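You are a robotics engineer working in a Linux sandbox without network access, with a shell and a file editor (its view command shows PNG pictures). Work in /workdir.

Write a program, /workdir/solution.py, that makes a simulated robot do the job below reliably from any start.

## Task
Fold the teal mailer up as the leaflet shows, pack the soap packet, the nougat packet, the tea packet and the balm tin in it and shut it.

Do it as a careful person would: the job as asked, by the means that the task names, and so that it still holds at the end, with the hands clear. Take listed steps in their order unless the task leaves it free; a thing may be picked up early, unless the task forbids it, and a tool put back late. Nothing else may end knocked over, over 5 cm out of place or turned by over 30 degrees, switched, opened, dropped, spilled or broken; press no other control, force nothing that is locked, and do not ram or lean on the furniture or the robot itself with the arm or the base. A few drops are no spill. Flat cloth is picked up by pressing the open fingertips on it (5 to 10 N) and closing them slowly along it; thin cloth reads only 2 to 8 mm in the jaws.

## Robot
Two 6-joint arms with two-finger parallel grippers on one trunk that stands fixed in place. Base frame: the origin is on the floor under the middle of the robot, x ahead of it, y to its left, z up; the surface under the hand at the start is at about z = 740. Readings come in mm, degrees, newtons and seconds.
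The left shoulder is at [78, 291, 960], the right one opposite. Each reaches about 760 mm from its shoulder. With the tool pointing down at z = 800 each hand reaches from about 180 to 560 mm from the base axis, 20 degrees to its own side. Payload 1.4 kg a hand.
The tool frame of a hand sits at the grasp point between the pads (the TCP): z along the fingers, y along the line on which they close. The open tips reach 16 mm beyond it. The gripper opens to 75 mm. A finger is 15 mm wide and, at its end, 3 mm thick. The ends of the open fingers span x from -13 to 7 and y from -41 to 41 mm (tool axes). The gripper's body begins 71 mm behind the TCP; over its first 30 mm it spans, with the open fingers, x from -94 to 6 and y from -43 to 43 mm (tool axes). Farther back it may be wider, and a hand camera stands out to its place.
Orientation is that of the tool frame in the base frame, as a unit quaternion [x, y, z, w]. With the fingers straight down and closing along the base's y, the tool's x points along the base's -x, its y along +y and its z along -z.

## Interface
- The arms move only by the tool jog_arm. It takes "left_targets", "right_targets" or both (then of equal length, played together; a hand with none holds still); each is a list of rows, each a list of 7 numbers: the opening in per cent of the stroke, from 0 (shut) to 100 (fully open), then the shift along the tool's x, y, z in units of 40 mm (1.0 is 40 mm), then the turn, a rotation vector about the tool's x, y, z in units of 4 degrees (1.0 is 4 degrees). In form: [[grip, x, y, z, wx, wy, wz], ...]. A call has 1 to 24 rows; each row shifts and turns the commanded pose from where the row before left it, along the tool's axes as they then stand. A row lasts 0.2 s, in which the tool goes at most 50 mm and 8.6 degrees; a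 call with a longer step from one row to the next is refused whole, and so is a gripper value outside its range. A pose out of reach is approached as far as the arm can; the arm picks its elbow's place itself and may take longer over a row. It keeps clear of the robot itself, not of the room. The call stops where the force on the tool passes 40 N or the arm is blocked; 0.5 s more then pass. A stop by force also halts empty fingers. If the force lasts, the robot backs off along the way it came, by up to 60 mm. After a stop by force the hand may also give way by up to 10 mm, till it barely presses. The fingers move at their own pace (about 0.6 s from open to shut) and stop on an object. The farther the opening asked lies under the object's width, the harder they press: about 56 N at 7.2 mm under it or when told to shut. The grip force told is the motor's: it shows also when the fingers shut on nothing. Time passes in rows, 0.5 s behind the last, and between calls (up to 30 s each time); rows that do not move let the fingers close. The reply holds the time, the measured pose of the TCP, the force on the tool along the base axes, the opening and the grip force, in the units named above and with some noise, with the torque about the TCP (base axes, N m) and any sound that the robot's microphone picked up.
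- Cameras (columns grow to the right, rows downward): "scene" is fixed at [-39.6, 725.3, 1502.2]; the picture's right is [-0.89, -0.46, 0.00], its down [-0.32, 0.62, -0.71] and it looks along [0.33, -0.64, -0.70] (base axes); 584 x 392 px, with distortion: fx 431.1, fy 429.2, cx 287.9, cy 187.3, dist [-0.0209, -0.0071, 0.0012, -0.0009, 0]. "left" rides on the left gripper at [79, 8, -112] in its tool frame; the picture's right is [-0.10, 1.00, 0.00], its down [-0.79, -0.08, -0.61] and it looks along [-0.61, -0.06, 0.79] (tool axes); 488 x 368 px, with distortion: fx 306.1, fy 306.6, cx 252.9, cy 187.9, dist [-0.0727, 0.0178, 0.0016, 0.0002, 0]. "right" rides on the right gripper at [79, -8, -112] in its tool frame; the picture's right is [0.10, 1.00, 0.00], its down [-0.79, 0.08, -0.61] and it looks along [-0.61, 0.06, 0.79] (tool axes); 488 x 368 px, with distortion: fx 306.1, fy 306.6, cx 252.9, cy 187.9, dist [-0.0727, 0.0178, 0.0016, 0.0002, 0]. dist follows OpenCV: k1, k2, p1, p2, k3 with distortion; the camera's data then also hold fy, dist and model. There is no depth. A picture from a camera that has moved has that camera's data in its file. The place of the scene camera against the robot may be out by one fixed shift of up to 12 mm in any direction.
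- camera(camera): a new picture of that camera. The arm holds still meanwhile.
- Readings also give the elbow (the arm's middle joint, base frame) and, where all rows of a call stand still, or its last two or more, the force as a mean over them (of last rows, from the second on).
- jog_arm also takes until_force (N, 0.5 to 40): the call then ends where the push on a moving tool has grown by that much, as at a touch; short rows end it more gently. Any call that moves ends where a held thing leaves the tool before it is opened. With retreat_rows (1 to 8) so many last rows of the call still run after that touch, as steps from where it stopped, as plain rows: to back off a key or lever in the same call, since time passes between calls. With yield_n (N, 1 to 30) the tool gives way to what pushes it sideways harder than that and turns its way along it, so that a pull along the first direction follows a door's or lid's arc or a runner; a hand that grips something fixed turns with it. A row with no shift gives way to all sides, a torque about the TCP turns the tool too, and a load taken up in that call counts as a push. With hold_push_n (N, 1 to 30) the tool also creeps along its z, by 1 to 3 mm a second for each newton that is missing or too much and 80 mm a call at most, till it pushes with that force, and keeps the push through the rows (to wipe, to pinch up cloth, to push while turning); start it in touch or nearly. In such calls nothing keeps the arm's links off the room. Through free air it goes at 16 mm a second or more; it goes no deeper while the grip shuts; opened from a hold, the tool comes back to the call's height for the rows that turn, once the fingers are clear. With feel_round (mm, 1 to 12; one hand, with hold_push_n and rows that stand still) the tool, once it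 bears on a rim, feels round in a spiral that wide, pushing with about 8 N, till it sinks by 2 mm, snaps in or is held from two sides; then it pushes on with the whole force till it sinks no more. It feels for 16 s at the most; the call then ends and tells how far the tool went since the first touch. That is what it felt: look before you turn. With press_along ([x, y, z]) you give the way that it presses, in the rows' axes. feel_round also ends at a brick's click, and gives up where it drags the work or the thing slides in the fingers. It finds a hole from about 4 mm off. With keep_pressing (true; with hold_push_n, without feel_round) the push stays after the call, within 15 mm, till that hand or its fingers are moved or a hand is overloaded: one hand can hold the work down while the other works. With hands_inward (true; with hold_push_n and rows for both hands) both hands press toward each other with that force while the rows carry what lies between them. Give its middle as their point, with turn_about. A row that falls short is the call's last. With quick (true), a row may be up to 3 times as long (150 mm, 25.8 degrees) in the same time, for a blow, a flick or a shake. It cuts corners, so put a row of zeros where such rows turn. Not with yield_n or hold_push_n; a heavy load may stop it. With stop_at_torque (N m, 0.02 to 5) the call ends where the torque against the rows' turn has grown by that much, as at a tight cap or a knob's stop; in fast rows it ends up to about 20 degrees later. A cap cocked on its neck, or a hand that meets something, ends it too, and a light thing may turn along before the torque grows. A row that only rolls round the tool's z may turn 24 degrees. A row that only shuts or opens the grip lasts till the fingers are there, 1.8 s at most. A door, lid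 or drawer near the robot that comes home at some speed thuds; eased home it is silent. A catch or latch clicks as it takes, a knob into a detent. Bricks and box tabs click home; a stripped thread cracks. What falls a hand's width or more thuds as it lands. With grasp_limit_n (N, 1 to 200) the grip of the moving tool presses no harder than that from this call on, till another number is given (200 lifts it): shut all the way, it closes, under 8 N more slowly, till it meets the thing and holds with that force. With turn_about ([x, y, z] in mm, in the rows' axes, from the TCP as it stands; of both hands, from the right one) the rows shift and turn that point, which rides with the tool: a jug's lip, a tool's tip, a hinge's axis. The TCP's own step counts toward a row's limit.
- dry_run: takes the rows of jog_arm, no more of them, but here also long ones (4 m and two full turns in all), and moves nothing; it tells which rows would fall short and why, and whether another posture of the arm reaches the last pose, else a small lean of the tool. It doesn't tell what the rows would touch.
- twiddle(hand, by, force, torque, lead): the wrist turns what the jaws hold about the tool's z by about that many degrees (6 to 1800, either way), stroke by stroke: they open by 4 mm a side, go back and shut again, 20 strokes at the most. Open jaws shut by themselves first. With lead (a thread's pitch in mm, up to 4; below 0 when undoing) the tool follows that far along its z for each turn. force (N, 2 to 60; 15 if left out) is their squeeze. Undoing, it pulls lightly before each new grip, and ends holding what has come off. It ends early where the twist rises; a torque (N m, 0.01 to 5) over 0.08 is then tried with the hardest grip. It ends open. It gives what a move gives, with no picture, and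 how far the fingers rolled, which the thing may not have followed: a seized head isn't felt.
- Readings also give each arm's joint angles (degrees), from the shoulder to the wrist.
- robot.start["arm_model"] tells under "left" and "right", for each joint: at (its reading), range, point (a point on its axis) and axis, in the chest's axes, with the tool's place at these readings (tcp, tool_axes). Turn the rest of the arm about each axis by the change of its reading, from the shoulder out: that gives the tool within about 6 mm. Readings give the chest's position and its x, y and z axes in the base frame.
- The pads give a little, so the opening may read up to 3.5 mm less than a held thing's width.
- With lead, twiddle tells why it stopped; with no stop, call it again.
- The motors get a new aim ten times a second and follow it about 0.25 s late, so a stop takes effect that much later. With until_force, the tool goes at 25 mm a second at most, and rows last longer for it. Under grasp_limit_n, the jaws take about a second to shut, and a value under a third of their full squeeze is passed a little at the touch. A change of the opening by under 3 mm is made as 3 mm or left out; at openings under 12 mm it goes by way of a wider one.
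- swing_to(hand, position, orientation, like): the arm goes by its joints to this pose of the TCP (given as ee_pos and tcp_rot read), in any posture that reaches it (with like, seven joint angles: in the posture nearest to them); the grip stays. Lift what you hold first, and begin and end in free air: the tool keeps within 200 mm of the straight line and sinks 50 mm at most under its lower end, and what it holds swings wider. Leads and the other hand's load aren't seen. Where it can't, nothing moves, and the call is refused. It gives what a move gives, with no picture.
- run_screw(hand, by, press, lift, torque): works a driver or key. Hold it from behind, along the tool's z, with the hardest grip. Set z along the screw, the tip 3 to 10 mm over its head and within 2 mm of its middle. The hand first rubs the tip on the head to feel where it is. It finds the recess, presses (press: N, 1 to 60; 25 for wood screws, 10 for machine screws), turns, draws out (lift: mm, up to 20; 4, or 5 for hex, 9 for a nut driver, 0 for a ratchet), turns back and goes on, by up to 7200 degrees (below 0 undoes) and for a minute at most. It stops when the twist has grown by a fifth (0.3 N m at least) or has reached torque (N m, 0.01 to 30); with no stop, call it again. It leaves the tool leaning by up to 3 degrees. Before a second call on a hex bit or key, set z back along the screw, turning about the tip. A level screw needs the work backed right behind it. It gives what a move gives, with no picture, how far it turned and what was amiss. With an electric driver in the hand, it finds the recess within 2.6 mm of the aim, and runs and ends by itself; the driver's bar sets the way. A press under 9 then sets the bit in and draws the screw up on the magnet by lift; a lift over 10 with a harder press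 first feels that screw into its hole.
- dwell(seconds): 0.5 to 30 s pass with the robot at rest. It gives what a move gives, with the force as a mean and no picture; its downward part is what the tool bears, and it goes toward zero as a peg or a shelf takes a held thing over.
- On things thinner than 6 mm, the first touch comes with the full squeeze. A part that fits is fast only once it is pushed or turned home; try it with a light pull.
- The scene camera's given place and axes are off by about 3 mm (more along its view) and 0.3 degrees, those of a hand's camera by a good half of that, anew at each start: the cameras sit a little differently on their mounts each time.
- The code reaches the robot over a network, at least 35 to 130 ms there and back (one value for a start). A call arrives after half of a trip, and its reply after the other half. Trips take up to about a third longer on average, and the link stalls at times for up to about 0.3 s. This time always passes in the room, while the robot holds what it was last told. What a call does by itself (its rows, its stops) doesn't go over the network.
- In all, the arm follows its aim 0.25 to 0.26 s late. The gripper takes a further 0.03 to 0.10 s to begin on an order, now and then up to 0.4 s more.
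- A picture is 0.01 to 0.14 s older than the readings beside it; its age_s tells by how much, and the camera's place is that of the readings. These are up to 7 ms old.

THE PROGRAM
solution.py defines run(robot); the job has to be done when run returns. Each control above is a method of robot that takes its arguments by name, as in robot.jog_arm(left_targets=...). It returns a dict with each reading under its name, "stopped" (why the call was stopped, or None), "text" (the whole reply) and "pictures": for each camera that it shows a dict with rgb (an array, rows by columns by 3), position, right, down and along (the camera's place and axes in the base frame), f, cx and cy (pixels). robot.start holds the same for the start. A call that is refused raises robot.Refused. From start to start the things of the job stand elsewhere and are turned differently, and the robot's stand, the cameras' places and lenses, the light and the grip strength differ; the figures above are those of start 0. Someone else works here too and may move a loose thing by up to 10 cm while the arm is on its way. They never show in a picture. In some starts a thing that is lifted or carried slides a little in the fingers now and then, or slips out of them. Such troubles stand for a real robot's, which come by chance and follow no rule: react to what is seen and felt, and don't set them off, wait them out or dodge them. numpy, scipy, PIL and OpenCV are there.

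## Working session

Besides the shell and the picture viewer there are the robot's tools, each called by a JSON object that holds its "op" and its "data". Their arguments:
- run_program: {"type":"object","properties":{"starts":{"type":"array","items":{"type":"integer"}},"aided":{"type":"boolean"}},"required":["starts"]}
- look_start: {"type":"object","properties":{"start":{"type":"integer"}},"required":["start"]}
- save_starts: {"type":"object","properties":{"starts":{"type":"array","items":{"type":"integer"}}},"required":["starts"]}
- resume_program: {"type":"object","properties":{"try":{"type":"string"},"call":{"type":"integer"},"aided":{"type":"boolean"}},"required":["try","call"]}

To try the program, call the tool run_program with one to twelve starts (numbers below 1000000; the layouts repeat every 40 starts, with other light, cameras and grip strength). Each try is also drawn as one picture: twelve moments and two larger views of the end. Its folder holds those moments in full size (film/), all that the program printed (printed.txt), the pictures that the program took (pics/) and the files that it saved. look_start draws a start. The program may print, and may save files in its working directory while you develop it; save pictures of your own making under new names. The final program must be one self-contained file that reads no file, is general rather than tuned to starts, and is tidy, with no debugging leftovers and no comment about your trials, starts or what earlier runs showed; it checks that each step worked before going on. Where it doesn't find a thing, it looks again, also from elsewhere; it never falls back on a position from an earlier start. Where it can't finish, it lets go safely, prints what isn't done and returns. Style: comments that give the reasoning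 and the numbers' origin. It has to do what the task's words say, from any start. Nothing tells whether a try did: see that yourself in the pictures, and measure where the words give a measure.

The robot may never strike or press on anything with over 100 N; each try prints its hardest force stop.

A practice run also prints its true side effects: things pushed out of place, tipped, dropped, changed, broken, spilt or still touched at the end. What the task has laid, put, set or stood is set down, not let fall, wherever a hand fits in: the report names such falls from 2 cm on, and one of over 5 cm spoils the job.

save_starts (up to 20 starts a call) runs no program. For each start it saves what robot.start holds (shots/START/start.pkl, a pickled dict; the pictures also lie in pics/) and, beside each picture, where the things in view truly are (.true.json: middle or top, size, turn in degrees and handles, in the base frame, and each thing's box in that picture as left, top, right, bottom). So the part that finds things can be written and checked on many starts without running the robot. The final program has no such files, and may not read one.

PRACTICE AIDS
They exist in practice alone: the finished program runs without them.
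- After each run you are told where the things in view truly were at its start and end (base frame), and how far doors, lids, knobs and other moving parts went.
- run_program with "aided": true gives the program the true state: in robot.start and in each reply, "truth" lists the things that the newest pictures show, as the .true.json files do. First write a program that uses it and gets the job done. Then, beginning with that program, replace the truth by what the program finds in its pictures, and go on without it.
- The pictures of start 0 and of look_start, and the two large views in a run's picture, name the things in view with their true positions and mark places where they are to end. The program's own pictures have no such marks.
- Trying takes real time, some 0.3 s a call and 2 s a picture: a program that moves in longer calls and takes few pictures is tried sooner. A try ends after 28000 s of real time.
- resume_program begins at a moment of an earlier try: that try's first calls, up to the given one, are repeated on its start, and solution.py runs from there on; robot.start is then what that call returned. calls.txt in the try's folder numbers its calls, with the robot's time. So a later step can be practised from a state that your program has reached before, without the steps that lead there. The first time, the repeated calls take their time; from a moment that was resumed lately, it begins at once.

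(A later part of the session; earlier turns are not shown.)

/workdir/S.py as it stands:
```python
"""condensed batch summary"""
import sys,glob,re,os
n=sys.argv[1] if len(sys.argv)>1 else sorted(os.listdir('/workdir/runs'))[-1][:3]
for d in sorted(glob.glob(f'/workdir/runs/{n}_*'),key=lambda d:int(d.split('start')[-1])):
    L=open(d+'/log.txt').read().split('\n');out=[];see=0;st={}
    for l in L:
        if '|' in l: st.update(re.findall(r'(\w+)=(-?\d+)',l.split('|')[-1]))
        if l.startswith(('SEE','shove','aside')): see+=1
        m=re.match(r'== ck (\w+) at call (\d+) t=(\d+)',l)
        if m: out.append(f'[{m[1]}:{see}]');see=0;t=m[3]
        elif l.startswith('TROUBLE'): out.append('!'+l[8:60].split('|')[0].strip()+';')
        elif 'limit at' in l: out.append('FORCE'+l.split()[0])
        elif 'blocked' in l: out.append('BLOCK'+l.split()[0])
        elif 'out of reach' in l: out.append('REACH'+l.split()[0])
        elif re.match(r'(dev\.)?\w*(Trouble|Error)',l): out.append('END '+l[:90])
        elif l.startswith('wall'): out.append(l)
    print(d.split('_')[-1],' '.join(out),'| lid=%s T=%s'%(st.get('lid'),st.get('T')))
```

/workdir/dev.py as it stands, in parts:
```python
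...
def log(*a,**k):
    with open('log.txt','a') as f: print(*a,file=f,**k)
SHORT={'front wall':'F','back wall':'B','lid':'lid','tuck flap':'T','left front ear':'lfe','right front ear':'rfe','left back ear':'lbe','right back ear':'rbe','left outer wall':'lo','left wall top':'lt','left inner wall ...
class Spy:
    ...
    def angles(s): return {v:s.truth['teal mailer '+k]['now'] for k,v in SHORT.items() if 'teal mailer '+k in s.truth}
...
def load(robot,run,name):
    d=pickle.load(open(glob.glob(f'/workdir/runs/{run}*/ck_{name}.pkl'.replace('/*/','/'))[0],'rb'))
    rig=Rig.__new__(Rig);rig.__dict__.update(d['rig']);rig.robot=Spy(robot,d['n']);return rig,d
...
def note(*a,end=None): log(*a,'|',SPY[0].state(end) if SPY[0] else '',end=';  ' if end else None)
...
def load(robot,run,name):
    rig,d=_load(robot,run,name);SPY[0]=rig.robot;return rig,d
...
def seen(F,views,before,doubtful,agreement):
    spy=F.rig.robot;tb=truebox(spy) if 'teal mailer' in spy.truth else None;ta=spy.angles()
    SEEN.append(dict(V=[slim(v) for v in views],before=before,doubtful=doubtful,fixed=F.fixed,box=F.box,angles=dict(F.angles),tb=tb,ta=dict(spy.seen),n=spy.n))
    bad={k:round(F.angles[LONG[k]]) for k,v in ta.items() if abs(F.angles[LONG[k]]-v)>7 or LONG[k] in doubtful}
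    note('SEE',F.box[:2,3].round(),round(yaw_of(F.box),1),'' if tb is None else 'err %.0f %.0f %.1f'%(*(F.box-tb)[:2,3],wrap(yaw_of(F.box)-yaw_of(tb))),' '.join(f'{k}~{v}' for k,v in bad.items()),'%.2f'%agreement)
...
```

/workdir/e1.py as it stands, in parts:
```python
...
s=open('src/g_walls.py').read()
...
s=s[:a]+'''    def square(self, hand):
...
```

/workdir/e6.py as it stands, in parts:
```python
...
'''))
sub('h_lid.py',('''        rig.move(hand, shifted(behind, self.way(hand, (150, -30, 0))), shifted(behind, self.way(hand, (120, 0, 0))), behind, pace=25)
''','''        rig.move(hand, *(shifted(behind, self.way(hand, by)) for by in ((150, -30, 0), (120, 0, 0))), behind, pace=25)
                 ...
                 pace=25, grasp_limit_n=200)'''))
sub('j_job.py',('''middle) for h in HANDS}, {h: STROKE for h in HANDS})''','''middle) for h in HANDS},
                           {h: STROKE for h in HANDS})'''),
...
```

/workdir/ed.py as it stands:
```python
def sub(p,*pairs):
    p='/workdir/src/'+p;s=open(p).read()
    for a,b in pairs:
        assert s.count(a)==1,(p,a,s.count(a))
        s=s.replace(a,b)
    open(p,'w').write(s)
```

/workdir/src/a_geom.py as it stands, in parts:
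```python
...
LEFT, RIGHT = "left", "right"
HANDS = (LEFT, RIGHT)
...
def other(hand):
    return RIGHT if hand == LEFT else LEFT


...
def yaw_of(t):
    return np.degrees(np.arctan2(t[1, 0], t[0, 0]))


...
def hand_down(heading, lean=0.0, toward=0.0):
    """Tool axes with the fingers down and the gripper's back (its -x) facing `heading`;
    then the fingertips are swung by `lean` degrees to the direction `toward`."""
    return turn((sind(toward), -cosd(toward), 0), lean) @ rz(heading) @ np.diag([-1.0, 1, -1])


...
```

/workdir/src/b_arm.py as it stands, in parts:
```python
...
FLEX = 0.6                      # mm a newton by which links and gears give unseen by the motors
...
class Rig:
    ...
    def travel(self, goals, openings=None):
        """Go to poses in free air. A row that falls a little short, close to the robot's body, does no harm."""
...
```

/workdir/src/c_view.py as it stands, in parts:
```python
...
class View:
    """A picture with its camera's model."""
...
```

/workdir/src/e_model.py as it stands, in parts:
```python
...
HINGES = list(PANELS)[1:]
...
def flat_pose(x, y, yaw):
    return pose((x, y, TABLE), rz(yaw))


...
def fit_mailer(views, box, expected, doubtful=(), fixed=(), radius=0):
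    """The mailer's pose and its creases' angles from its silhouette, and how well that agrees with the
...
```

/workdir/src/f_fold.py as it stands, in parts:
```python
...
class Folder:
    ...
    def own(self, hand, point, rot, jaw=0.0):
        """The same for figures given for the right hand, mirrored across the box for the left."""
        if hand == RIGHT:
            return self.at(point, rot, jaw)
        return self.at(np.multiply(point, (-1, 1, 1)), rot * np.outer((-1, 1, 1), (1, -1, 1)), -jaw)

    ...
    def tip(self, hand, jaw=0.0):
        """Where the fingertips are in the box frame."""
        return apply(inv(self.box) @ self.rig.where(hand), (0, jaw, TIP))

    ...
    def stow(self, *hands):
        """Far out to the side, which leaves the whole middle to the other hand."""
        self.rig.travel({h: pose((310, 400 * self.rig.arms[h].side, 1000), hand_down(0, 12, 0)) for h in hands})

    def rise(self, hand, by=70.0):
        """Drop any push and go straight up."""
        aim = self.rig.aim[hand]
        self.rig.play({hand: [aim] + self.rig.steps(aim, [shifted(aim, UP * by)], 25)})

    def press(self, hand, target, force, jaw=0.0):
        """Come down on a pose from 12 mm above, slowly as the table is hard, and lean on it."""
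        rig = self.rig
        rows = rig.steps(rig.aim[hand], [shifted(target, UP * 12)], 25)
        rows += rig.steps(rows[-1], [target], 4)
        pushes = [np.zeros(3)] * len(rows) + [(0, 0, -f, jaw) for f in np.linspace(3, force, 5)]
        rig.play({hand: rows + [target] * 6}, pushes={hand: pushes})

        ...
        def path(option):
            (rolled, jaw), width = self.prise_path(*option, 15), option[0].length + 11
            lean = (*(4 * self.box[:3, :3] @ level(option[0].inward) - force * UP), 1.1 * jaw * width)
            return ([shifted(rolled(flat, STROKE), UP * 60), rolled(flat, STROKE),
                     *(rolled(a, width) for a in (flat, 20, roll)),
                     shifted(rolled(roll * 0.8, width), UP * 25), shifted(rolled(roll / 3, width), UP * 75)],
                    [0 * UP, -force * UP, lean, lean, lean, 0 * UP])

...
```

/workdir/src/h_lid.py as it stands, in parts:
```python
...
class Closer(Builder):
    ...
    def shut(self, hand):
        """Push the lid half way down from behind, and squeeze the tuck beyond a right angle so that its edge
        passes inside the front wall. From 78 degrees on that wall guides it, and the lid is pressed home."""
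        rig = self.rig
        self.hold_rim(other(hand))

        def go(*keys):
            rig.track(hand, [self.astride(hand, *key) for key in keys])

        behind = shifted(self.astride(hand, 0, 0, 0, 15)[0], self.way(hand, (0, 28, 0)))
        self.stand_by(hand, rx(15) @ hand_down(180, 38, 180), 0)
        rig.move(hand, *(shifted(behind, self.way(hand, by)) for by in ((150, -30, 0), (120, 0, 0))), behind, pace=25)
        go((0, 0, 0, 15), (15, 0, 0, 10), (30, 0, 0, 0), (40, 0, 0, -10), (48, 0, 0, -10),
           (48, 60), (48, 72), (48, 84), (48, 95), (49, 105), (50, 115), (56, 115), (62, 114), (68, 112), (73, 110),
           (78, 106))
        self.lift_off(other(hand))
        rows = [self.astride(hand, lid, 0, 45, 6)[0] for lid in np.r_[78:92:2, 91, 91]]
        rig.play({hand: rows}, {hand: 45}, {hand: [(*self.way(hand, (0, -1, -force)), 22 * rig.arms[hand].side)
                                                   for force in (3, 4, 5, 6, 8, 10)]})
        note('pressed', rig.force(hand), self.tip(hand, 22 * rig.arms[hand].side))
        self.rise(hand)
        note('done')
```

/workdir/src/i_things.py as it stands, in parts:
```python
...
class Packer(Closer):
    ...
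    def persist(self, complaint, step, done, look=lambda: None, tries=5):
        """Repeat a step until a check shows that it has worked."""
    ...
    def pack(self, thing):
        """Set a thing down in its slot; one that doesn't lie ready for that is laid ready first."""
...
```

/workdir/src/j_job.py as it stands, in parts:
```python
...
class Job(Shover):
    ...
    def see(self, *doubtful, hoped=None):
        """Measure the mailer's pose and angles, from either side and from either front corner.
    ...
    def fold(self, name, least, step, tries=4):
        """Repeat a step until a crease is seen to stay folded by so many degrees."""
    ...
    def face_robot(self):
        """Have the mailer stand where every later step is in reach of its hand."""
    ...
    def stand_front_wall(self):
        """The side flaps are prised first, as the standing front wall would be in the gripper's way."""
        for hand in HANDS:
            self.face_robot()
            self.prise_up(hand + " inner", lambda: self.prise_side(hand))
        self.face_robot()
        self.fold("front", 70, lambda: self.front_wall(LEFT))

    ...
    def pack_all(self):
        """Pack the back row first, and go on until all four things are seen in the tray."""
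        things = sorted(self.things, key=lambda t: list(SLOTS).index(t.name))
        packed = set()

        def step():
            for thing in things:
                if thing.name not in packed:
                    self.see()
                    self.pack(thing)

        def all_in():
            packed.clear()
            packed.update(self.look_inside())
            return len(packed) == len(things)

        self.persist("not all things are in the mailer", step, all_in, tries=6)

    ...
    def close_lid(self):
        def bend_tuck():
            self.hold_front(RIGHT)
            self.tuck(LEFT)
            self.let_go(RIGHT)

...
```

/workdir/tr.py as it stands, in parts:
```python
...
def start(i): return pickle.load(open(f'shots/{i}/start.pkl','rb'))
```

```bash
cd /workdir && cat > t61.py <<'EOF'
from dev import *
import json,sys
r='runs/121_start29/'
d=json.load(open(sorted(glob.glob(r+'pics/*scene.json'))[0]))
for f in ('09_1315s','10_1622s','11_1916s'):
    im=cv2.imread(r+'film/'+f+'.png')[...,::-1];v=View(dict(d,rgb=im),'scene')
    a={k:89.5 for k in HINGES if k.split()[-1] not in('lid','tuck','wing')}
    if f[:2]=='09': a.update({'left outer':30,'left top':0,'left inner':20})
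    b,a,g=fit_mailer([v],flat_pose(450,0,-90),a,(),set(HINGES),80);print(im.shape,f,b[:2,3],yaw_of(b),g)
ims=[cv2.resize(cv2.imread(r+'pics/%s.png'%n),None,fx=.6,fy=.6) for n in('815_left','848_left','869_left','900_left','922_left','955_left')]
cv2.imwrite('tmp.png',np.vstack([np.hstack(ims[:3]),np.hstack(ims[3:])]))
EOF
python t61.py;awk '$1>=625 && $1<945 && $4!="dwell" && $4!="jog_arm"{printf "%s:%d%s ", $1,$2,substr($4,1,1)}' runs/121_start29/calls.txt
```

```text
(400, 640, 3) 09_1315s [453.2 -55.2] -90.89999999999999 (0.7486582058492535, 8516)
(400, 640, 3) 10_1622s [456. -62.] -92.33999999999999 (0.5755404197165485, 6790)
(400, 640, 3) 11_1916s [ 496. -100.] -118.50000000000001 (-0.03089628049040521, 6524)
668:1070c 670:1072c 673:1075c 675:1076c 751:1208c 753:1209c 756:1212c 758:1214c 783:1276c 785:1277c 788:1280c 790:1282c 804:1304c 806:1305c 809:1308c 811:1309c 834:1369c 836:1370c 839:1373c 841:1375c 855:1397c 857:1398c 860:1401c 862:1402c 887:1464c 889:1465c 892:1469c 894:1470c 925:1547s 926:1548s 940:1566s 941:1567s 
```

View /workdir/tmp.png

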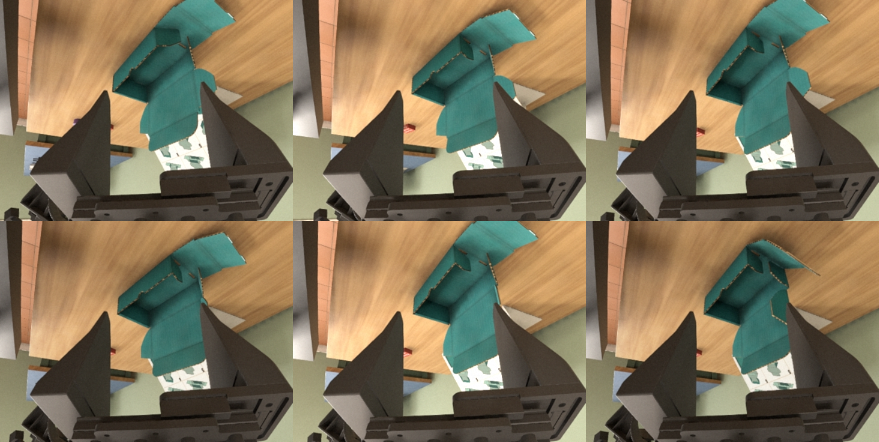

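```bash
cd /workdir && cat > peek.sh <<'EOF'
cat > /workdir/solution.py <<EOT
import sys;sys.path.insert(0,'/workdir')
from dev import *
@guarded
def run(robot):
    s=Spy(robot);T={}
    for c in ('scene','left','right'): s.camera(camera=c);T.update(s.truth)
    for h in HANDS: log(h,[robot.start[h+k] for k in('_ee_pos','_force','_opening')])
    for k,t in T.items():
        if 'mailer ' not in k: log(k,np.round(t['centre']),t['yaw'],t.get('tilt'))
    log({SHORT[k[12:]]:round(t['now']) for k,t in T.items() if k[12:] in SHORT})
EOT
EOF
sh peek.sh
```

```text
(no output)
```

{"op": "resume_program", "data": {"try": "121_start29", "call": 1023, "aided": true}}

```text
start 29: the program ran to its end; ended at 1691 s after 3 calls; force stops 0; side effects: welcome soap is still touched; picture: runs/122_start29/film.png
truly, at the start (base frame, mm): teal mailer middle [309.0, -45.0, 741.0], turned -105.0 degrees; soap packet middle [288.0, 252.0, 751.0], turned -60.0 degrees; teal mailer inside top [313.0, -46.0, 743.0], turned -105.0 degrees; nougat packet middle [547.0, 152.0, 750.0], turned -150.0 degrees; tea packet middle [379.0, -305.0, 751.0], turned -132.0 degrees; balm tin middle [521.0, -303.0, 751.0], turned 166.0 degrees; teal mailer left wall top middle [349.0, 110.0, 741.0], turned to 0.0 degrees (shut 90.0, open 0.0); teal mailer left outer wall middle [341.0, 79.0, 741.0], turned to -0.0 degrees (shut 90.0, open 0.0); teal mailer left inner wall middle [357.0, 141.0, 741.0], turned to 0.0 degrees (shut 90.0, open 0.0); teal mailer right inner wall middle [261.0, -230.0, 741.0], turned to 0.0 degrees (shut 90.0, open 0.0); teal mailer right wall top middle [269.0, -200.0, 741.0], turned to 0.0 degrees (shut 90.0, open 0.0); teal mailer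 left front ear middle [258.0, 92.0, 741.0], turned to -0.0 degrees (shut 90.0, open 0.0); teal mailer right back ear middle [360.0, -182.0, 741.0], turned to 0.0 degrees (shut 90.0, open 0.0); teal mailer right outer wall middle [277.0, -168.0, 741.0], turned to -0.0 degrees (shut 90.0, open 0.0); teal mailer left back ear middle [421.0, 50.0, 741.0], turned to 0.0 degrees (shut 90.0, open 0.0); teal mailer right lid wing middle [447.0, -192.0, 741.0], turned to 0.0 degrees (shut 90.0, open 0.0)
truly, at the end (base frame, mm): teal mailer middle [469.0, -34.0, 741.0], turned -100.0 degrees; soap packet middle [485.0, 150.0, 793.0], turned -99.0 degrees; teal mailer inside top [473.0, -35.0, 743.0], turned -100.0 degrees; nougat packet middle [500.0, -47.0, 753.0], turned 83.0 degrees; tea packet middle [495.0, -467.0, 751.0], turned -112.0 degrees; balm tin middle [377.0, -470.0, 751.0], turned 168.0 degrees; teal mailer left wall top middle [485.0, 60.0, 799.0], turned to 93.5 degrees (shut 90.0, open 0.0); teal mailer left outer wall middle [485.0, 63.0, 771.0], turned to 89.5 degrees (shut 90.0, open 0.0); teal mailer left front ear middle [453.0, 65.0, 769.0], turned to 89.5 degrees (shut 90.0, open 0.0); teal mailer left inner wall middle [484.0, 56.0, 771.0], turned to 85.8 degrees (shut 90.0, open 0.0); teal mailer left lid wing middle [515.0, 43.0, 854.0], turned to 99.8 degrees (shut 90.0, open 0.0); teal mailer front wall middle [413.0, -25.0, 770.0], turned to 89.4 degrees (shut 90.0, open 0.0); teal mailer back wall middle [525.0, -44.0, 771.0], turned to 89.4 degrees (shut 90.0, open 0.0); teal mailer lid middle [521.0, -43.0, 854.0], turned to 4.6 degrees (shut 90.0, open 0.0); teal mailer tuck flap middle [509.0, -41.0, 933.0], turned to 15.4 degrees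 (shut 90.0, open 0.0); teal mailer right wall top middle [453.0, -128.0, 799.0], turned to 93.4 degrees (shut 90.0, open 0.0)
truly, parts that move: teal mailer left wall top turns from 90 (shut) to 0 (open) degrees: 0 at the start, -1.3 to 98.5 on the way, 93.5 at the end; teal mailer left outer wall turns from 90 (shut) to 0 (open) degrees: -0 at the start, -0.1 to 90.6 on the way, 89.5 at the end; teal mailer left inner wall turns from 90 (shut) to 0 (open) degrees: 0 at the start, 0 to 111.4 on the way, 85.8 at the end; teal mailer right inner wall turns from 90 (shut) to 0 (open) degrees: 0 at the start, -1.2 to 123.1 on the way, 85.9 at the end; teal mailer right wall top turns from 90 (shut) to 0 (open) degrees: 0 at the start, 0 to 94.8 on the way, 93.4 at the end; teal mailer left front ear turns from 90 (shut) to 0 (open) degrees: -0 at the start, -2.7 to 172 on the way, 89.5 at the end; teal mailer right back ear turns from 90 (shut) to 0 (open) degrees: 0 at the start, -1.1 to 129.4 on the way, 89.5 at the end; teal mailer right outer wall turns from 90 (shut) to 0 (open) degrees: -0 at the start, -0.1 to 90.5 on the way, 89.5 at the end
```

{"op": "resume_program", "data": {"try": "121_start29", "call": 1024, "aided": true}}

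```text
start 29: the program ran to its end; ended at 1694 s after 3 calls; force stops 0; side effects: welcome mailer left roll is still touched; welcome soap is still touched; picture: runs/123_start29/film.png
truly, at the start (base frame, mm): teal mailer middle [309.0, -45.0, 741.0], turned -105.0 degrees; soap packet middle [288.0, 252.0, 751.0], turned -60.0 degrees; teal mailer inside top [313.0, -46.0, 743.0], turned -105.0 degrees; nougat packet middle [547.0, 152.0, 750.0], turned -150.0 degrees; tea packet middle [379.0, -305.0, 751.0], turned -132.0 degrees; balm tin middle [521.0, -303.0, 751.0], turned 166.0 degrees; teal mailer left wall top middle [349.0, 110.0, 741.0], turned to 0.0 degrees (shut 90.0, open 0.0); teal mailer left outer wall middle [341.0, 79.0, 741.0], turned to -0.0 degrees (shut 90.0, open 0.0); teal mailer left inner wall middle [357.0, 141.0, 741.0], turned to 0.0 degrees (shut 90.0, open 0.0); teal mailer right inner wall middle [261.0, -230.0, 741.0], turned to 0.0 degrees (shut 90.0, open 0.0); teal mailer right wall top middle [269.0, -200.0, 741.0], turned to 0.0 degrees (shut 90.0, open 0.0); teal mailer left front ear middle [258.0, 92.0, 741.0], turned to -0.0 degrees (shut 90.0, open 0.0); teal mailer right back ear middle [360.0, -182.0, 741.0], turned to 0.0 degrees (shut 90.0, open 0.0); teal mailer right outer wall middle [277.0, -168.0, 741.0], turned to -0.0 degrees (shut 90.0, open 0.0); teal mailer left back ear middle [421.0, 50.0, 741.0], turned to 0.0 degrees (shut 90.0, open 0.0); teal mailer right lid wing middle [447.0, -192.0, 741.0], turned to 0.0 degrees (shut 90.0, open 0.0)
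truly, at the end (base frame, mm): teal mailer middle [479.0, -65.0, 741.0], turned -107.0 degrees; soap packet middle [501.0, -6.0, 812.0], turned -99.0 degrees; teal mailer inside top [483.0, -67.0, 743.0], turned -107.0 degrees; nougat packet middle [508.0, -81.0, 753.0], turned 77.0 degrees; tea packet middle [495.0, -467.0, 751.0], turned -112.0 degrees; balm tin middle [377.0, -470.0, 751.0], turned 168.0 degrees; teal mailer left wall top middle [506.0, 26.0, 799.0], turned to 93.5 degrees (shut 90.0, open 0.0); teal mailer left inner wall middle [505.0, 22.0, 771.0], turned to 85.8 degrees (shut 90.0, open 0.0); teal mailer left lid wing middle [534.0, 5.0, 854.0], turned to 99.9 degrees (shut 90.0, open 0.0); teal mailer left outer wall middle [507.0, 29.0, 771.0], turned to 89.5 degrees (shut 90.0, open 0.0); teal mailer left front ear middle [476.0, 35.0, 769.0], turned to 89.5 degrees (shut 90.0, open 0.0); teal mailer left back ear middle [537.0, 17.0, 769.0], turned to 89.5 degrees (shut 90.0, open 0.0); teal mailer front wall middle [425.0, -49.0, 770.0], turned to 89.4 degrees (shut 90.0, open 0.0); teal mailer lid middle [530.0, -81.0, 854.0], turned to 4.6 degrees (shut 90.0, open 0.0); teal mailer back wall middle [533.0, -82.0, 771.0], turned to 89.5 degrees (shut 90.0, open 0.0); teal mailer tuck flap middle [518.0, -77.0, 933.0], turned to 15.4 degrees (shut 90.0, open 0.0)
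truly, parts that move: teal mailer left wall top turns from 90 (shut) to 0 (open) degrees: 0 at the start, 0 to 93.5 on the way, 93.5 at the end; teal mailer left outer wall turns from 90 (shut) to 0 (open) degrees: -0 at the start, -0 to 89.5 on the way, 89.5 at the end; teal mailer left inner wall turns from 90 (shut) to 0 (open) degrees: 0 at the start, 0 to 85.8 on the way, 85.8 at the end; teal mailer right inner wall turns from 90 (shut) to 0 (open) degrees: 0 at the start, 0 to 0 on the way, 0 at the end; teal mailer right wall top turns from 90 (shut) to 0 (open) degrees: 0 at the start, 0 to 93.4 on the way, 93.4 at the end; teal mailer left front ear turns from 90 (shut) to 0 (open) degrees: -0 at the start, -0 to 89.5 on the way, 89.5 at the end; teal mailer right back ear turns from 90 (shut) to 0 (open) degrees: 0 at the start, 0 to 0 on the way, 0 at the end; teal mailer right outer wall turns from 90 (shut) to 0 (open) degrees: -0 at the start, -0 to 89.5 on the way, 89.5 at the end
```

```bash
cd /workdir && cat runs/12[23]*/log.txt; python - <<'EOF'
import cv2,glob,numpy as np
rows=[]
for r in ('122','123'):
    fs=[sorted(glob.glob(f'runs/{r}*/pics/*_{c}.png'))[-1] for c in('scene','left')]
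    rows.append(np.hstack([cv2.resize(cv2.imread(f),(520,370)) for f in fs]));print(fs)
cv2.imwrite('tmp.png',np.vstack(rows))
EOF
```

```text
left [[474.3, 147.5, 805.0], [-3.2, 1.9, 1.4], 57.8]
right [[308.6, -397.8, 1001.5], [-1.0, 0.2, -0.9], 74.5]
teal mailer [469. -34. 741.] -100.0 0
soap packet [485. 150. 793.] -99.0 0
nougat packet [500. -47. 753.] 83.0 0
tea packet [ 495. -467.  751.] -112.0 0
balm tin [ 377. -470.  751.] 168.0 0
{'lt': 94, 'lo': 90, 'lfe': 90, 'li': 86, 'lbe': 90, 'lw': 100, 'F': 89, 'B': 89, 'lid': 5, 'T': 15, 'rt': 93}
wall 2
left [[489.5, -9.6, 824.4], [-2.5, 1.4, 3.0], 57.8]
right [[308.6, -397.6, 1001.5], [-1.0, 0.1, -0.9], 74.5]
teal mailer [479. -65. 741.] -107.0 0
soap packet [501.  -6. 812.] -99.0 2
nougat packet [508. -81. 753.] 77.0 0
tea packet [ 495. -467.  751.] -112.0 0
balm tin [ 377. -470.  751.] 168.0 0
leaflet [ 749. -203.  873.] -87.0 0
{'li': 86, 'lw': 100, 'F': 89, 'lid': 5, 'B': 90, 'T': 15, 'rt': 93, 'ro': 90, 'rw': -1, 'lt': 94, 'lo': 90, 'lfe': 90, 'lbe': 90}
wall 1
['runs/122_start29/pics/1091_scene.png', 'runs/122_start29/pics/1092_left.png']
['runs/123_start29/pics/1093_scene.png', 'runs/123_start29/pics/1094_left.png']
```

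View /workdir/tmp.png

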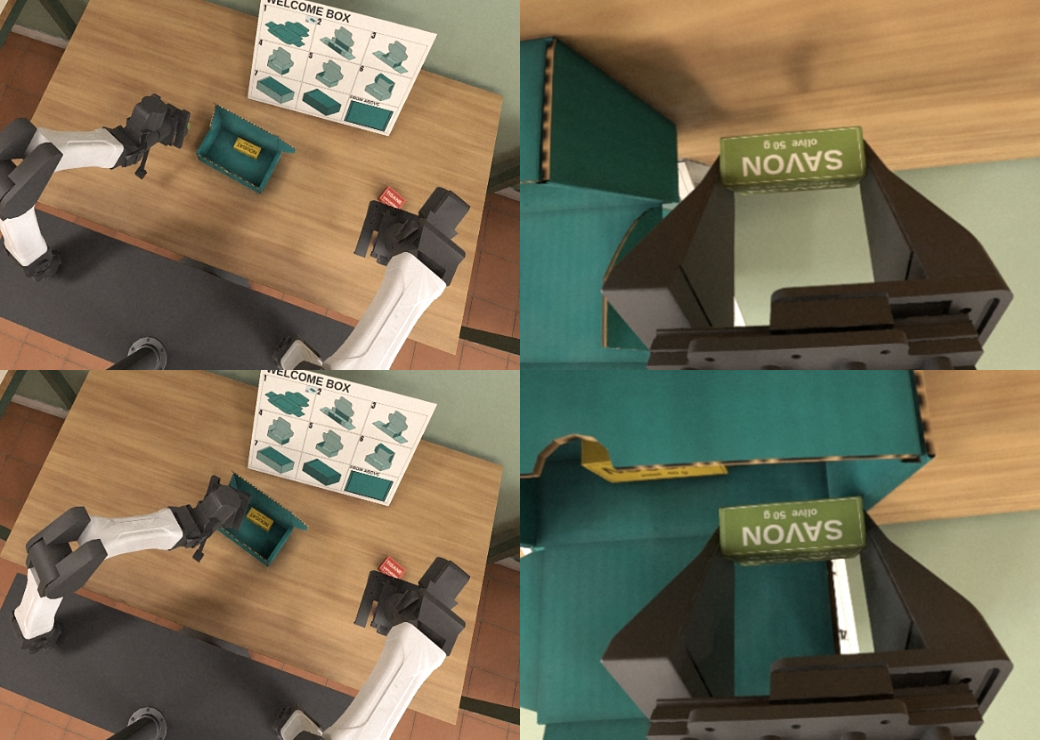

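```bash
cd /workdir; python - <<'EOF'
import glob,re
for f in sorted(glob.glob('runs/11[0-9]_*/log.txt')):
    s=open(f).read().split('== ck 11')[0];out=[]
    for l in s.split('\n'):
        for m in re.finditer(r'\b([lr]w|lid)=(-?\d+)',l.split('|')[-1]):
            if abs(int(m[2]))>(5 if m[1]!='lid' else 3): out.append(f"{l.split()[0][:6]}#{re.search(r'#(\d+)',l)[1]}:{m[0]}")
    if out: print(f.split('/')[1],' '.join(out[:8]))
EOF
cat > t62.py <<'EOF'
from dev import *
for f in sorted(glob.glob('runs/11[79]_*/seen.pkl')):
    s=pickle.load(open(f,'rb'))[-1]
    if s['ta'].get('lid',0)>80: print(round(s['ta']['lid'],1),round(s['angles']['lid'],1),end=' | ')
EOF
python t62.py; echo; sed -n '/== ck 9/,/== ck 10/p' runs/119_start135/log.txt | cut -c1-150 | sed -n '30,75p'
```

```text
113_start43 grippe#350:lid=6 grippe#443:lid=8
113_start44 grippe#330:lid=5
113_start49 grippe#317:lid=4
113_start50 grippe#281:lid=5
113_start51 grippe#318:lid=5
113_start52 grippe#271:lid=6
113_start53 grippe#332:lid=6
113_start57 grippe#314:lid=6
114_start45 grippe#308:lid=4
114_start48 grippe#308:lid=4
114_start49 grippe#297:lid=6
114_start52 grippe#294:lid=4
114_start53 grippe#308:lid=5
114_start54 grippe#310:lid=5
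114_start55 grippe#323:lid=4
114_start56 grippe#324:lid=4
114_start57 grippe#326:lid=6
114_start58 grippe#346:lid=5
114_start59 grippe#350:lid=4
115_start48 grippe#311:lid=4 grippe#607:lid=4 grippe#660:lid=4
115_start49 grippe#292:lid=6 grippe#538:lid=10 uprigh#539:lid=6
115_start53 grippe#327:lid=4 grippe#572:lid=6 uprigh#664:lid=4 grippe#757:lid=5 uprigh#758:lid=4 grippe#836:lid=6
115_start54 grippe#322:lid=4 grippe#640:lid=11 uprigh#641:lid=4 grippe#744:lid=6
115_start55 grippe#321:lid=6 grippe#640:lid=7 uprigh#641:lid=5 uprigh#739:lid=4
115_start56 grippe#351:lid=4 grippe#595:lid=10 uprigh#596:lid=4 grippe#808:lid=8 uprigh#809:lid=4 grippe#914:lid=8 uprigh#915:lid=4
115_start59 grippe#346:lid=8 grippe#618:lid=4
117_start80 grippe#295:lid=4
117_start82 grippe#313:lid=4
117_start83 grippe#373:lid=5
117_start84 grippe#351:lid=4
117_start85 grippe#308:lid=4
117_start87 grippe#297:lid=5
117_start89 grippe#311:lid=5
117_start90 grippe#279:lid=5
117_start91 grippe#320:lid=6
118_start86 grippe#307:lid=4
118_start88 grippe#295:lid=4
118_start92 grippe#291:lid=4
118_start93 grippe#283:lid=5
118_start94 grippe#314:lid=4
118_start95 grippe#339:lid=4
118_start96 off#295:lid=5
118_start97 grippe#322:lid=5
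119_start120 grippe#318:lid=7
119_start121 grippe#264:lid=4 grippe#320:lid=4
119_start122 grippe#287:lid=6
119_start128 grippe#290:lid=5
119_start132 grippe#283:lid=5
119_start133 grippe#326:lid=5
119_start134 grippe#331:lid=4
119_start135 grippe#328:lid=4
119_start136 grippe#323:lid=4
119_start137 grippe#309:lid=7
119_start138 grippe#349:lid=4
119_start139 grippe#394:lid=5
89.2 90.2 | 90.3 90.8 | 88.9 90.2 | 88.3 90.2 | 90.2 91.0 | 90.1 90.2 | 89.9 90.2 | 90.3 90.2 | 89.6 91.0 | 90.9 90.2 | 88.2 90.2 | 91.4 90.8 | 88.8 90.2 | 89.6 90.2 | 89.7 90.8 | 91.3 90.2 | 89.6 91.0 | 90.1 90.8 | 90.3 91.0 | 89.8 90.2 | 89.8 90.2 | 
turned 2.6 [-141.1  -10.2   41.1] | #668 lo=41 lt=84
off | #671 lo=34 lt=49 li=13
    [175.  33.  36.  54.] [-174.   -9.   36.] 36.5 | #673 
down [-100.1   -8.5   18.6] | #685 lfe=90 lo=90 lt=99 li=58
pinched 0 8.6 [-95.8  -7.2  20.7] | #686 lbe=90 lt=73 li=107 y=-5
    [101.5  30.   13.    0. ] [-102.  -10.   28.] 12.5 | #687 lt=79 li=100
again 8.6 | #688 
   #689 heard: click, click
slid [-96.7  -9.5  17.1] 9.6 | #690 
off | #693 lt=80 li=99
seat [-79.7  -3.3  55.3] | #696 lt=91 li=89
SEE [453.  -4.] -89.5 err -1 1 -0.1 T~22 lfe~81 lo~91 lt~52 li~73 0.92 | #711 
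== ck 10 at call 711 t=1190
```

```bash
cd /workdir && cat > e7.py <<'EOF'
from ed import sub
sub('h_lid.py',('''From 78 degrees on that wall guides it, and the lid is pressed home."""''','''From 78 degrees on that wall guides it, and one finger does the rest."""'''),
('''        self.rise(hand)
        note('done')''','''        self.rise(hand)
        note('done')

    def press_home(self, hand):
        """The tuck rubs on the front wall, so the last millimetres take a firm push close behind it.
        Gives the height at which the finger bears on the lid."""
        rot, force = hand_down(180, 15, 180), 24
        self.stow(other(hand))
        self.rig.travel({hand: self.own(hand, (0, -38, 125), rot)}, {hand: 0})
        self.press(hand, self.own(hand, (0, -38, 62), rot), force)
        height = self.tip(hand)[2] + FLEX * force
        note('home', self.tip(hand), self.rig.force(hand), round(height, 1))
        self.rise(hand)
        note('off')
        return height'''))
sub('j_job.py',('''        self.face_robot()
        self.fold("tuck", 50, bend_tuck)
        self.fold("lid", 83, lambda: self.shut(LEFT))''','''        def shut():
            self.face_robot()
            self.shut(LEFT)

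        self.fold("tuck", 50, bend_tuck)
        self.fold("lid", 81, shut)
        heights = [np.inf]
        # A shut lid's top is 60 mm high; the height felt is good to about 5 mm.
        self.persist("the lid won't go home", lambda: heights.append(self.press_home(LEFT)),
                     lambda: heights[-1] < 70 and self.angles["lid"] > 85, lambda: self.see("lid"), tries=3)'''),
('''        def bend_tuck():
''','''        def bend_tuck():
            self.face_robot()
'''),
('''                    self.see()
                    self.pack(thing)
''','''                    self.face_robot()
                    self.pack(thing)
                    self.see()
'''),
('''            packed.clear()
''','''            self.face_robot()
            packed.clear()
'''),
('''step, all_in, tries=6)''','''step, all_in, self.see, tries=6)'''))
EOF
python e7.py; sh full.sh; python -c "import dev"
```

```text
(no output)
```

{"op": "run_program", "data": {"starts": [29,20,24], "aided": true}}

```text
start 29: the program ran to its end; ended at 1753 s after 1064 calls; force stops 0; side effects: none; picture: runs/124_start29/film.png
truly, at the start (base frame, mm): teal mailer middle [309.0, -45.0, 741.0], turned -105.0 degrees; soap packet middle [288.0, 252.0, 751.0], turned -60.0 degrees; teal mailer inside top [313.0, -46.0, 743.0], turned -105.0 degrees; nougat packet middle [547.0, 152.0, 750.0], turned -150.0 degrees; tea packet middle [379.0, -305.0, 751.0], turned -132.0 degrees; balm tin middle [521.0, -303.0, 751.0], turned 166.0 degrees; teal mailer left wall top middle [349.0, 110.0, 741.0], turned to 0.0 degrees (shut 90.0, open 0.0); teal mailer left outer wall middle [341.0, 79.0, 741.0], turned to -0.0 degrees (shut 90.0, open 0.0); teal mailer left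 inner wall middle [357.0, 141.0, 741.0], turned to 0.0 degrees (shut 90.0, open 0.0); teal mailer right inner wall middle [261.0, -230.0, 741.0], turned to 0.0 degrees (shut 90.0, open 0.0); teal mailer right wall top middle [269.0, -200.0, 741.0], turned to 0.0 degrees (shut 90.0, open 0.0); teal mailer left front ear middle [258.0, 92.0, 741.0], turned to -0.0 degrees (shut 90.0, open 0.0); teal mailer right back ear middle [360.0, -182.0, 741.0], turned to 0.0 degrees (shut 90.0, open 0.0); teal mailer right outer wall middle [277.0, -168.0, 741.0], turned to -0.0 degrees (shut 90.0, open 0.0); teal mailer left back ear middle [421.0, 50.0, 741.0], turned to 0.0 degrees (shut 90.0, open 0.0); teal mailer right lid wing middle [447.0, -192.0, 741.0], turned to 0.0 degrees (shut 90.0, open 0.0)
truly, at the end (base frame, mm): teal mailer middle [458.0, 0.0, 741.0], turned -96.0 degrees; teal mailer right wall top middle [448.0, -95.0, 799.0], turned to 93.8 degrees (shut 90.0, open 0.0); teal mailer left wall top middle [467.0, 95.0, 800.0], turned to 90.2 degrees (shut 90.0, open 0.0); teal mailer right outer wall middle [448.0, -98.0, 771.0], turned to 89.5 degrees (shut 90.0, open 0.0); teal mailer right lid wing middle [450.0, -82.0, 776.0], turned to 102.4 degrees (shut 90.0, open 0.0); teal mailer right inner wall middle [449.0, -91.0, 771.0], turned to 85.5 degrees (shut 90.0, open 0.0); teal mailer left outer wall middle [467.0, 98.0, 771.0], turned to 89.5 degrees (shut 90.0, open 0.0); teal mailer left lid wing middle [466.0, 82.0, 776.0], turned to 102.2 degrees (shut 90.0, open 0.0); teal mailer left inner wall middle [467.0, 91.0, 771.0], turned to 89.1 degrees (shut 90.0, open 0.0); teal mailer front wall middle [401.0, 6.0, 770.0], turned to 89.1 degrees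 (shut 90.0, open 0.0); teal mailer tuck flap middle [404.0, 5.0, 769.0], turned to 88.4 degrees (shut 90.0, open 0.0); teal mailer lid middle [458.0, 0.0, 797.0], turned to 91.1 degrees (shut 90.0, open 0.0); teal mailer back wall middle [513.0, -6.0, 771.0], turned to 91.3 degrees (shut 90.0, open 0.0)
truly, parts that move: teal mailer left wall top turns from 90 (shut) to 0 (open) degrees: 0 at the start, -0.1 to 98.1 on the way, 90.2 at the end; teal mailer left outer wall turns from 90 (shut) to 0 (open) degrees: -0 at the start, -0.1 to 89.9 on the way, 89.5 at the end; teal mailer left inner wall turns from 90 (shut) to 0 (open) degrees: 0 at the start, 0 to 108 on the way, 89.1 at the end; teal mailer right inner wall turns from 90 (shut) to 0 (open) degrees: 0 at the start, 0 to 110.6 on the way, 85.5 at the end; teal mailer right wall top turns from 90 (shut) to 0 (open) degrees: 0 at the start, 0 to 96.8 on the way, 93.8 at the end; teal mailer left front ear turns from 90 (shut) to 0 (open) degrees: -0 at the start, -5.3 to 148.3 on the way, 89.5 at the end; teal mailer right back ear turns from 90 (shut) to 0 (open) degrees: 0 at the start, -1.1 to 127.8 on the way, 89.5 at the end; teal mailer right outer wall turns from 90 (shut) to 0 (open) degrees: -0 at the start, -0.1 to 90.4 on the way, 89.5 at the end

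start 20: the program ran to its end; ended at 1755 s after 1067 calls; force stops 0; side effects: none; picture: runs/124_start20/film.png
truly, at the start (base frame, mm): teal mailer middle [337.0, 9.0, 741.0], turned -160.0 degrees; soap packet middle [203.0, 233.0, 751.0], turned -161.0 degrees; teal mailer inside top [338.0, 6.0, 743.0], turned -160.0 degrees; nougat packet middle [335.0, 251.0, 750.0], turned 55.0 degrees; tea packet middle [352.0, -339.0, 751.0], turned 43.0 degrees; balm tin middle [218.0, -325.0, 751.0], turned -151.0 degrees; teal mailer front wall middle [308.0, 90.0, 741.0], turned to 0.0 degrees (shut 90.0, open 0.0); teal mailer right lid wing middle [293.0, -188.0, 741.0], turned to 0.0 degrees (shut 90.0, open 0.0); teal mailer lid middle [395.0, -150.0, 741.0], turned to -0.0 degrees (shut 90.0, open 0.0); teal mailer tuck flap middle [422.0, -225.0, 741.0], turned to -0.0 degrees (shut 90.0, open 0.0); teal mailer left front ear middle [421.0, 129.0, 741.0], turned to -0.0 degrees (shut 90.0, open 0.0); teal mailer right back ear middle [253.0, -111.0, 741.0], turned to 0.0 degrees (shut 90.0, open 0.0); teal mailer back wall middle [366.0, -71.0, 741.0], turned to -0.0 degrees (shut 90.0, open 0.0); teal mailer right front ear middle [195.0, 48.0, 741.0], turned to -0.0 degrees (shut 90.0, open 0.0); teal mailer left outer wall middle [457.0, 53.0, 741.0], turned to -0.0 degrees (shut 90.0, open 0.0); teal mailer right outer wall middle [217.0, -34.0, 741.0], turned to -0.0 degrees (shut 90.0, open 0.0)
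truly, at the end (base frame, mm): teal mailer left wall top middle [448.0, 94.0, 800.0], turned to 86.4 degrees (shut 90.0, open 0.0); teal mailer right wall top middle [444.0, -96.0, 799.0], turned to 93.4 degrees (shut 90.0, open 0.0); teal mailer left lid wing middle [448.0, 81.0, 778.0], turned to 102.2 degrees (shut 90.0, open 0.0); teal mailer left outer wall middle [448.0, 97.0, 771.0], turned to 89.5 degrees (shut 90.0, open 0.0); teal mailer right lid wing middle [444.0, -83.0, 778.0], turned to 103.9 degrees (shut 90.0, open 0.0); teal mailer left inner wall middle [448.0, 90.0, 771.0], turned to 92.9 degrees (shut 90.0, open 0.0); teal mailer right outer wall middle [444.0, -100.0, 771.0], turned to 89.5 degrees (shut 90.0, open 0.0); teal mailer right inner wall middle [444.0, -92.0, 771.0], turned to 85.9 degrees (shut 90.0, open 0.0); teal mailer tuck flap middle [392.0, 0.0, 773.0], turned to 90.3 degrees (shut 90.0, open 0.0); teal mailer front wall middle [389.0, 0.0, 770.0], turned to 89.1 degrees (shut 90.0, open 0.0); teal mailer lid middle [446.0, -1.0, 799.0], turned to 89.3 degrees (shut 90.0, open 0.0); teal mailer back wall middle [502.0, -2.0, 771.0], turned to 91.3 degrees (shut 90.0, open 0.0)
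truly, parts that move: teal mailer front wall turns from 90 (shut) to 0 (open) degrees: 0 at the start, 0 to 140.7 on the way, 89.1 at the end; teal mailer right lid wing turns from 90 (shut) to 0 (open) degrees: 0 at the start, 0 to 172 on the way, 103.9 at the end; teal mailer lid turns from 90 (shut) to 0 (open) degrees: -0 at the start, -5.6 to 90.5 on the way, 89.3 at the end; teal mailer tuck flap turns from 90 (shut) to 0 (open) degrees: -0 at the start, -0 to 115.9 on the way, 90.3 at the end; teal mailer left front ear turns from 90 (shut) to 0 (open) degrees: -0 at the start, -12.3 to 142.4 on the way, 89.5 at the end; teal mailer right back ear turns from 90 (shut) to 0 (open) degrees: 0 at the start, -1.3 to 124.2 on the way, 89.5 at the end; teal mailer back wall turns from 90 (shut) to 0 (open) degrees: -0 at the start, -0 to 135.4 on the way, 91.3 at the end; teal mailer right front ear turns from 90 (shut) to 0 (open) degrees: -0 at the start, -12.3 to 135.1 on the way, 89.5 at the end

start 24: the program ran to its end; ended at 1774 s after 1060 calls; force stops 0; side effects: none; picture: runs/124_start24/film.png
truly, at the start (base frame, mm): teal mailer middle [394.0, 17.0, 741.0], turned -81.0 degrees; soap packet middle [340.0, 297.0, 751.0], turned -118.0 degrees; teal mailer inside top [398.0, 17.0, 743.0], turned -81.0 degrees; nougat packet middle [495.0, 256.0, 750.0], turned 107.0 degrees; tea packet middle [603.0, -237.0, 751.0], turned -180.0 degrees; balm tin middle [286.0, -328.0, 751.0], turned 32.0 degrees; teal mailer right front ear middle [329.0, -115.0, 741.0], turned to -0.0 degrees (shut 90.0, open 0.0); teal mailer right outer wall middle [414.0, -109.0, 741.0], turned to -0.0 degrees (shut 90.0, open 0.0); teal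 mailer front wall middle [310.0, 4.0, 741.0], turned to 0.0 degrees (shut 90.0, open 0.0); teal mailer right wall top middle [419.0, -141.0, 741.0], turned to 0.0 degrees (shut 90.0, open 0.0); teal mailer left front ear middle [292.0, 122.0, 741.0], turned to -0.0 degrees (shut 90.0, open 0.0); teal mailer right inner wall middle [424.0, -173.0, 741.0], turned to 0.0 degrees (shut 90.0, open 0.0); teal mailer left wall top middle [369.0, 175.0, 741.0], turned to 0.0 degrees (shut 90.0, open 0.0); teal mailer left outer wall middle [374.0, 143.0, 741.0], turned to -0.0 degrees (shut 90.0, open 0.0); teal mailer left inner wall middle [365.0, 206.0, 741.0], turned to 0.0 degrees (shut 90.0, open 0.0); teal mailer right back ear middle [496.0, -89.0, 741.0], turned to 0.0 degrees (shut 90.0, open 0.0)
truly, at the end (base frame, mm): teal mailer left wall top middle [448.0, 102.0, 800.0], turned to 87.9 degrees (shut 90.0, open 0.0); teal mailer right wall top middle [451.0, -88.0, 799.0], turned to 93.6 degrees (shut 90.0, open 0.0); teal mailer left lid wing middle [448.0, 89.0, 778.0], turned to 102.2 degrees (shut 90.0, open 0.0); teal mailer right lid wing middle [450.0, -75.0, 778.0], turned to 104.5 degrees (shut 90.0, open 0.0); teal mailer right outer wall middle [451.0, -92.0, 771.0], turned to 89.5 degrees (shut 90.0, open 0.0); teal mailer left outer wall middle [448.0, 105.0, 771.0], turned to 89.5 degrees (shut 90.0, open 0.0); teal mailer left inner wall middle [448.0, 98.0, 771.0], turned to 91.4 degrees (shut 90.0, open 0.0); teal mailer right inner wall middle [450.0, -85.0, 771.0], turned to 85.7 degrees (shut 90.0, open 0.0); teal mailer tuck flap middle [395.0, 6.0, 772.0], turned to 90.0 degrees (shut 90.0, open 0.0); teal mailer front wall middle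 [392.0, 6.0, 770.0], turned to 89.1 degrees (shut 90.0, open 0.0); teal mailer lid middle [450.0, 7.0, 799.0], turned to 89.6 degrees (shut 90.0, open 0.0); teal mailer back wall middle [505.0, 8.0, 771.0], turned to 91.2 degrees (shut 90.0, open 0.0)
truly, parts that move: teal mailer right front ear turns from 90 (shut) to 0 (open) degrees: -0 at the start, -5.3 to 134.7 on the way, 89.5 at the end; teal mailer right outer wall turns from 90 (shut) to 0 (open) degrees: -0 at the start, -0.1 to 90.4 on the way, 89.5 at the end; teal mailer front wall turns from 90 (shut) to 0 (open) degrees: 0 at the start, 0 to 137.3 on the way, 89.1 at the end; teal mailer right wall top turns from 90 (shut) to 0 (open) degrees: 0 at the start, 0 to 94.9 on the way, 93.6 at the end; teal mailer left front ear turns from 90 (shut) to 0 (open) degrees: -0 at the start, -5.3 to 140.2 on the way, 89.5 at the end; teal mailer right inner wall turns from 90 (shut) to 0 (open) degrees: 0 at the start, -0.1 to 111.1 on the way, 85.7 at the end; teal mailer left wall top turns from 90 (shut) to 0 (open) degrees: 0 at the start, 0 to 98.4 on the way, 87.9 at the end; teal mailer left outer wall turns from 90 (shut) to 0 (open) degrees: -0 at the start, -0.1 to 90.4 on the way, 89.5 at the end
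```

```bash
cd /workdir && python S.py 124; for s in 20 24 29; do sed -n '/^pressed/,$p' runs/124_start$s/log.txt | cut -c1-150; done; sed -n '/^seat/,/== ck 10/p' runs/124_start29/log.txt | cut -c1-130 | head -70
```

```text
start20 [1:0] !the jaws missed the tea packet; [2:5] [3:2] [4:0] [5:4] [6:1] [7:3] [8:2] [9:2] [10:3] [11:5] [12:2] [13:4] wall 1982 | lid=90 T=90
start24 [1:0] [2:4] [3:3] [4:0] [5:3] [6:1] [7:3] [8:2] [9:2] [10:3] [11:5] [12:2] [13:4] wall 2067 | lid=90 T=90
start29 [1:0] [2:4] [3:5] [4:0] [5:3] [6:1] [7:3] [8:3] [9:2] [10:3] [11:5] [12:2] [13:3] wall 2035 | lid=90 T=90
pressed [ 1.2  0.4 12.3] [  7.3 -39.3  58. ] | #1042 lid=90 T=90 ri=86 y=0
done | #1043 x=446
SEE [449.   5.] -91.5 err 3 6 -0.4 T~82 0.87 | #1053 
home [ -4.4 -40.5  53.5] [ 0.3 -1.5 19.6] 67.9 | #1056 B=91
off | #1057 
SEE [449.   3.] -91.5 err 3 4 -0.4 T~82 0.87 | #1067 
== ck 13 at call 1067 t=1755
wall 1982
pressed [-0.4 -0.3  9.7] [  9.  -37.4  58.8] | #1035 F=89 lid=90 T=90 rt=94 ri=86 x=448
done | #1036 
SEE [453.   1.] -90.0 err 3 -6 -0.9  0.89 | #1046 
home [ -4.  -40.5  54. ] [-0.8  0.1 20.4] 68.4 | #1049 B=91 rw=104
off | #1050 
SEE [453.   1.] -90.0 err 3 -6 -0.9  0.89 | #1060 
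== ck 13 at call 1060 t=1773
wall 2067
pressed [-0.2  0.   9.9] [ 10.  -41.3  58.8] | #1039 F=89 lid=90 T=90 y=2 yaw=-96
done | #1040 x=458 y=0
SEE [454.  -0.] -95.0 err -4 -0 0.6  0.86 | #1050 
home [ -3.9 -45.7  51.6] [ 2.1 -0.3 21. ] 66.0 | #1053 B=91
off | #1054 
SEE [454.  -1.] -95.0 err -4 -1 0.6  0.85 | #1064 
== ck 13 at call 1064 t=1753
wall 2035
seat [78.2 -1.9 56.3] | #637 lfe=62 lbe=56 lo=8 rt=84 ri=95 y=-6
SEE [446.  -5.] -90.0 err -2 1 0.9 lfe~78 rfe~82 lo~3 lt~14 ro~91 rt~53 ri~70 0.94 | #652 rt=86 ri=93
seat [78.  -3.2 55.8] | #655 F=88 B=87 rt=93 ri=88
ears in [-50.2   2.8  33.9] | #661 B=88 lfe=129 lbe=146 lo=19
spread [-44.5   5.7  36.5] | #662 F=88 B=86 lfe=148 lbe=165 rt=94 ri=86 yaw=-92
off | #663 B=88 lid=-1 lfe=86 lw=-2
    [234.  14.   0.  54.] [-236.  -11.   12.] 0.0 | #666 
    [206.   5.   0.  54.] [-210.   -9.    4.] 0.0 | #667 
    [ 82.9 102.4   0.   54. ] [-87.  -8. 100.] 0.0 | #669 lfe=89 lo=84 lt=5 li=30
    [190.  70.   0.  54.] [-190.  -11.   69.] 0.0 | #670 lo=40 lt=1 li=23
SEE [447.  -5.] -90.6 err -2 1 0.9 lfe~78 lo~40 lt~14 li~9 0.91 | #684 T=17 lfe=86
seat [78.4 -2.1 55.7] | #687 lbe=94
clamped 2.7 [-150.2  -11.3   35.6] | #692 lo=30 lt=7 li=14
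turned 2.7 [-141.6  -10.6   39.1] | #694 lo=34 lt=76 li=21
off | #697 lo=30 lt=44 li=16
    [175.  33.  36.  54.] [-177.   -9.   32.] 35.7 | #699 
down [-98.9  -9.3  15.7] | #712 lfe=89 lbe=89 lo=89 lt=98 li=62
pinched 0 8.5 [-93.   -7.8  18. ] | #713 lt=72 li=108
    [101.5  30.   13.    0. ] [-101.  -10.   22.] 13.6 | #714 lt=79 li=100
again 8.5 | #715 
   #717 heard: click, click
slid [-93.   -9.9  11.4] 9.5 | #717 F=89 lt=81
off | #720 li=98
seat [-78.5  -0.1  57.9] | #723 lt=90 li=90
SEE [446.  -7.] -91.2 err -4 -1 0.6 lo~91 0.92 | #738 
== ck 10 at call 738 t=1235
```

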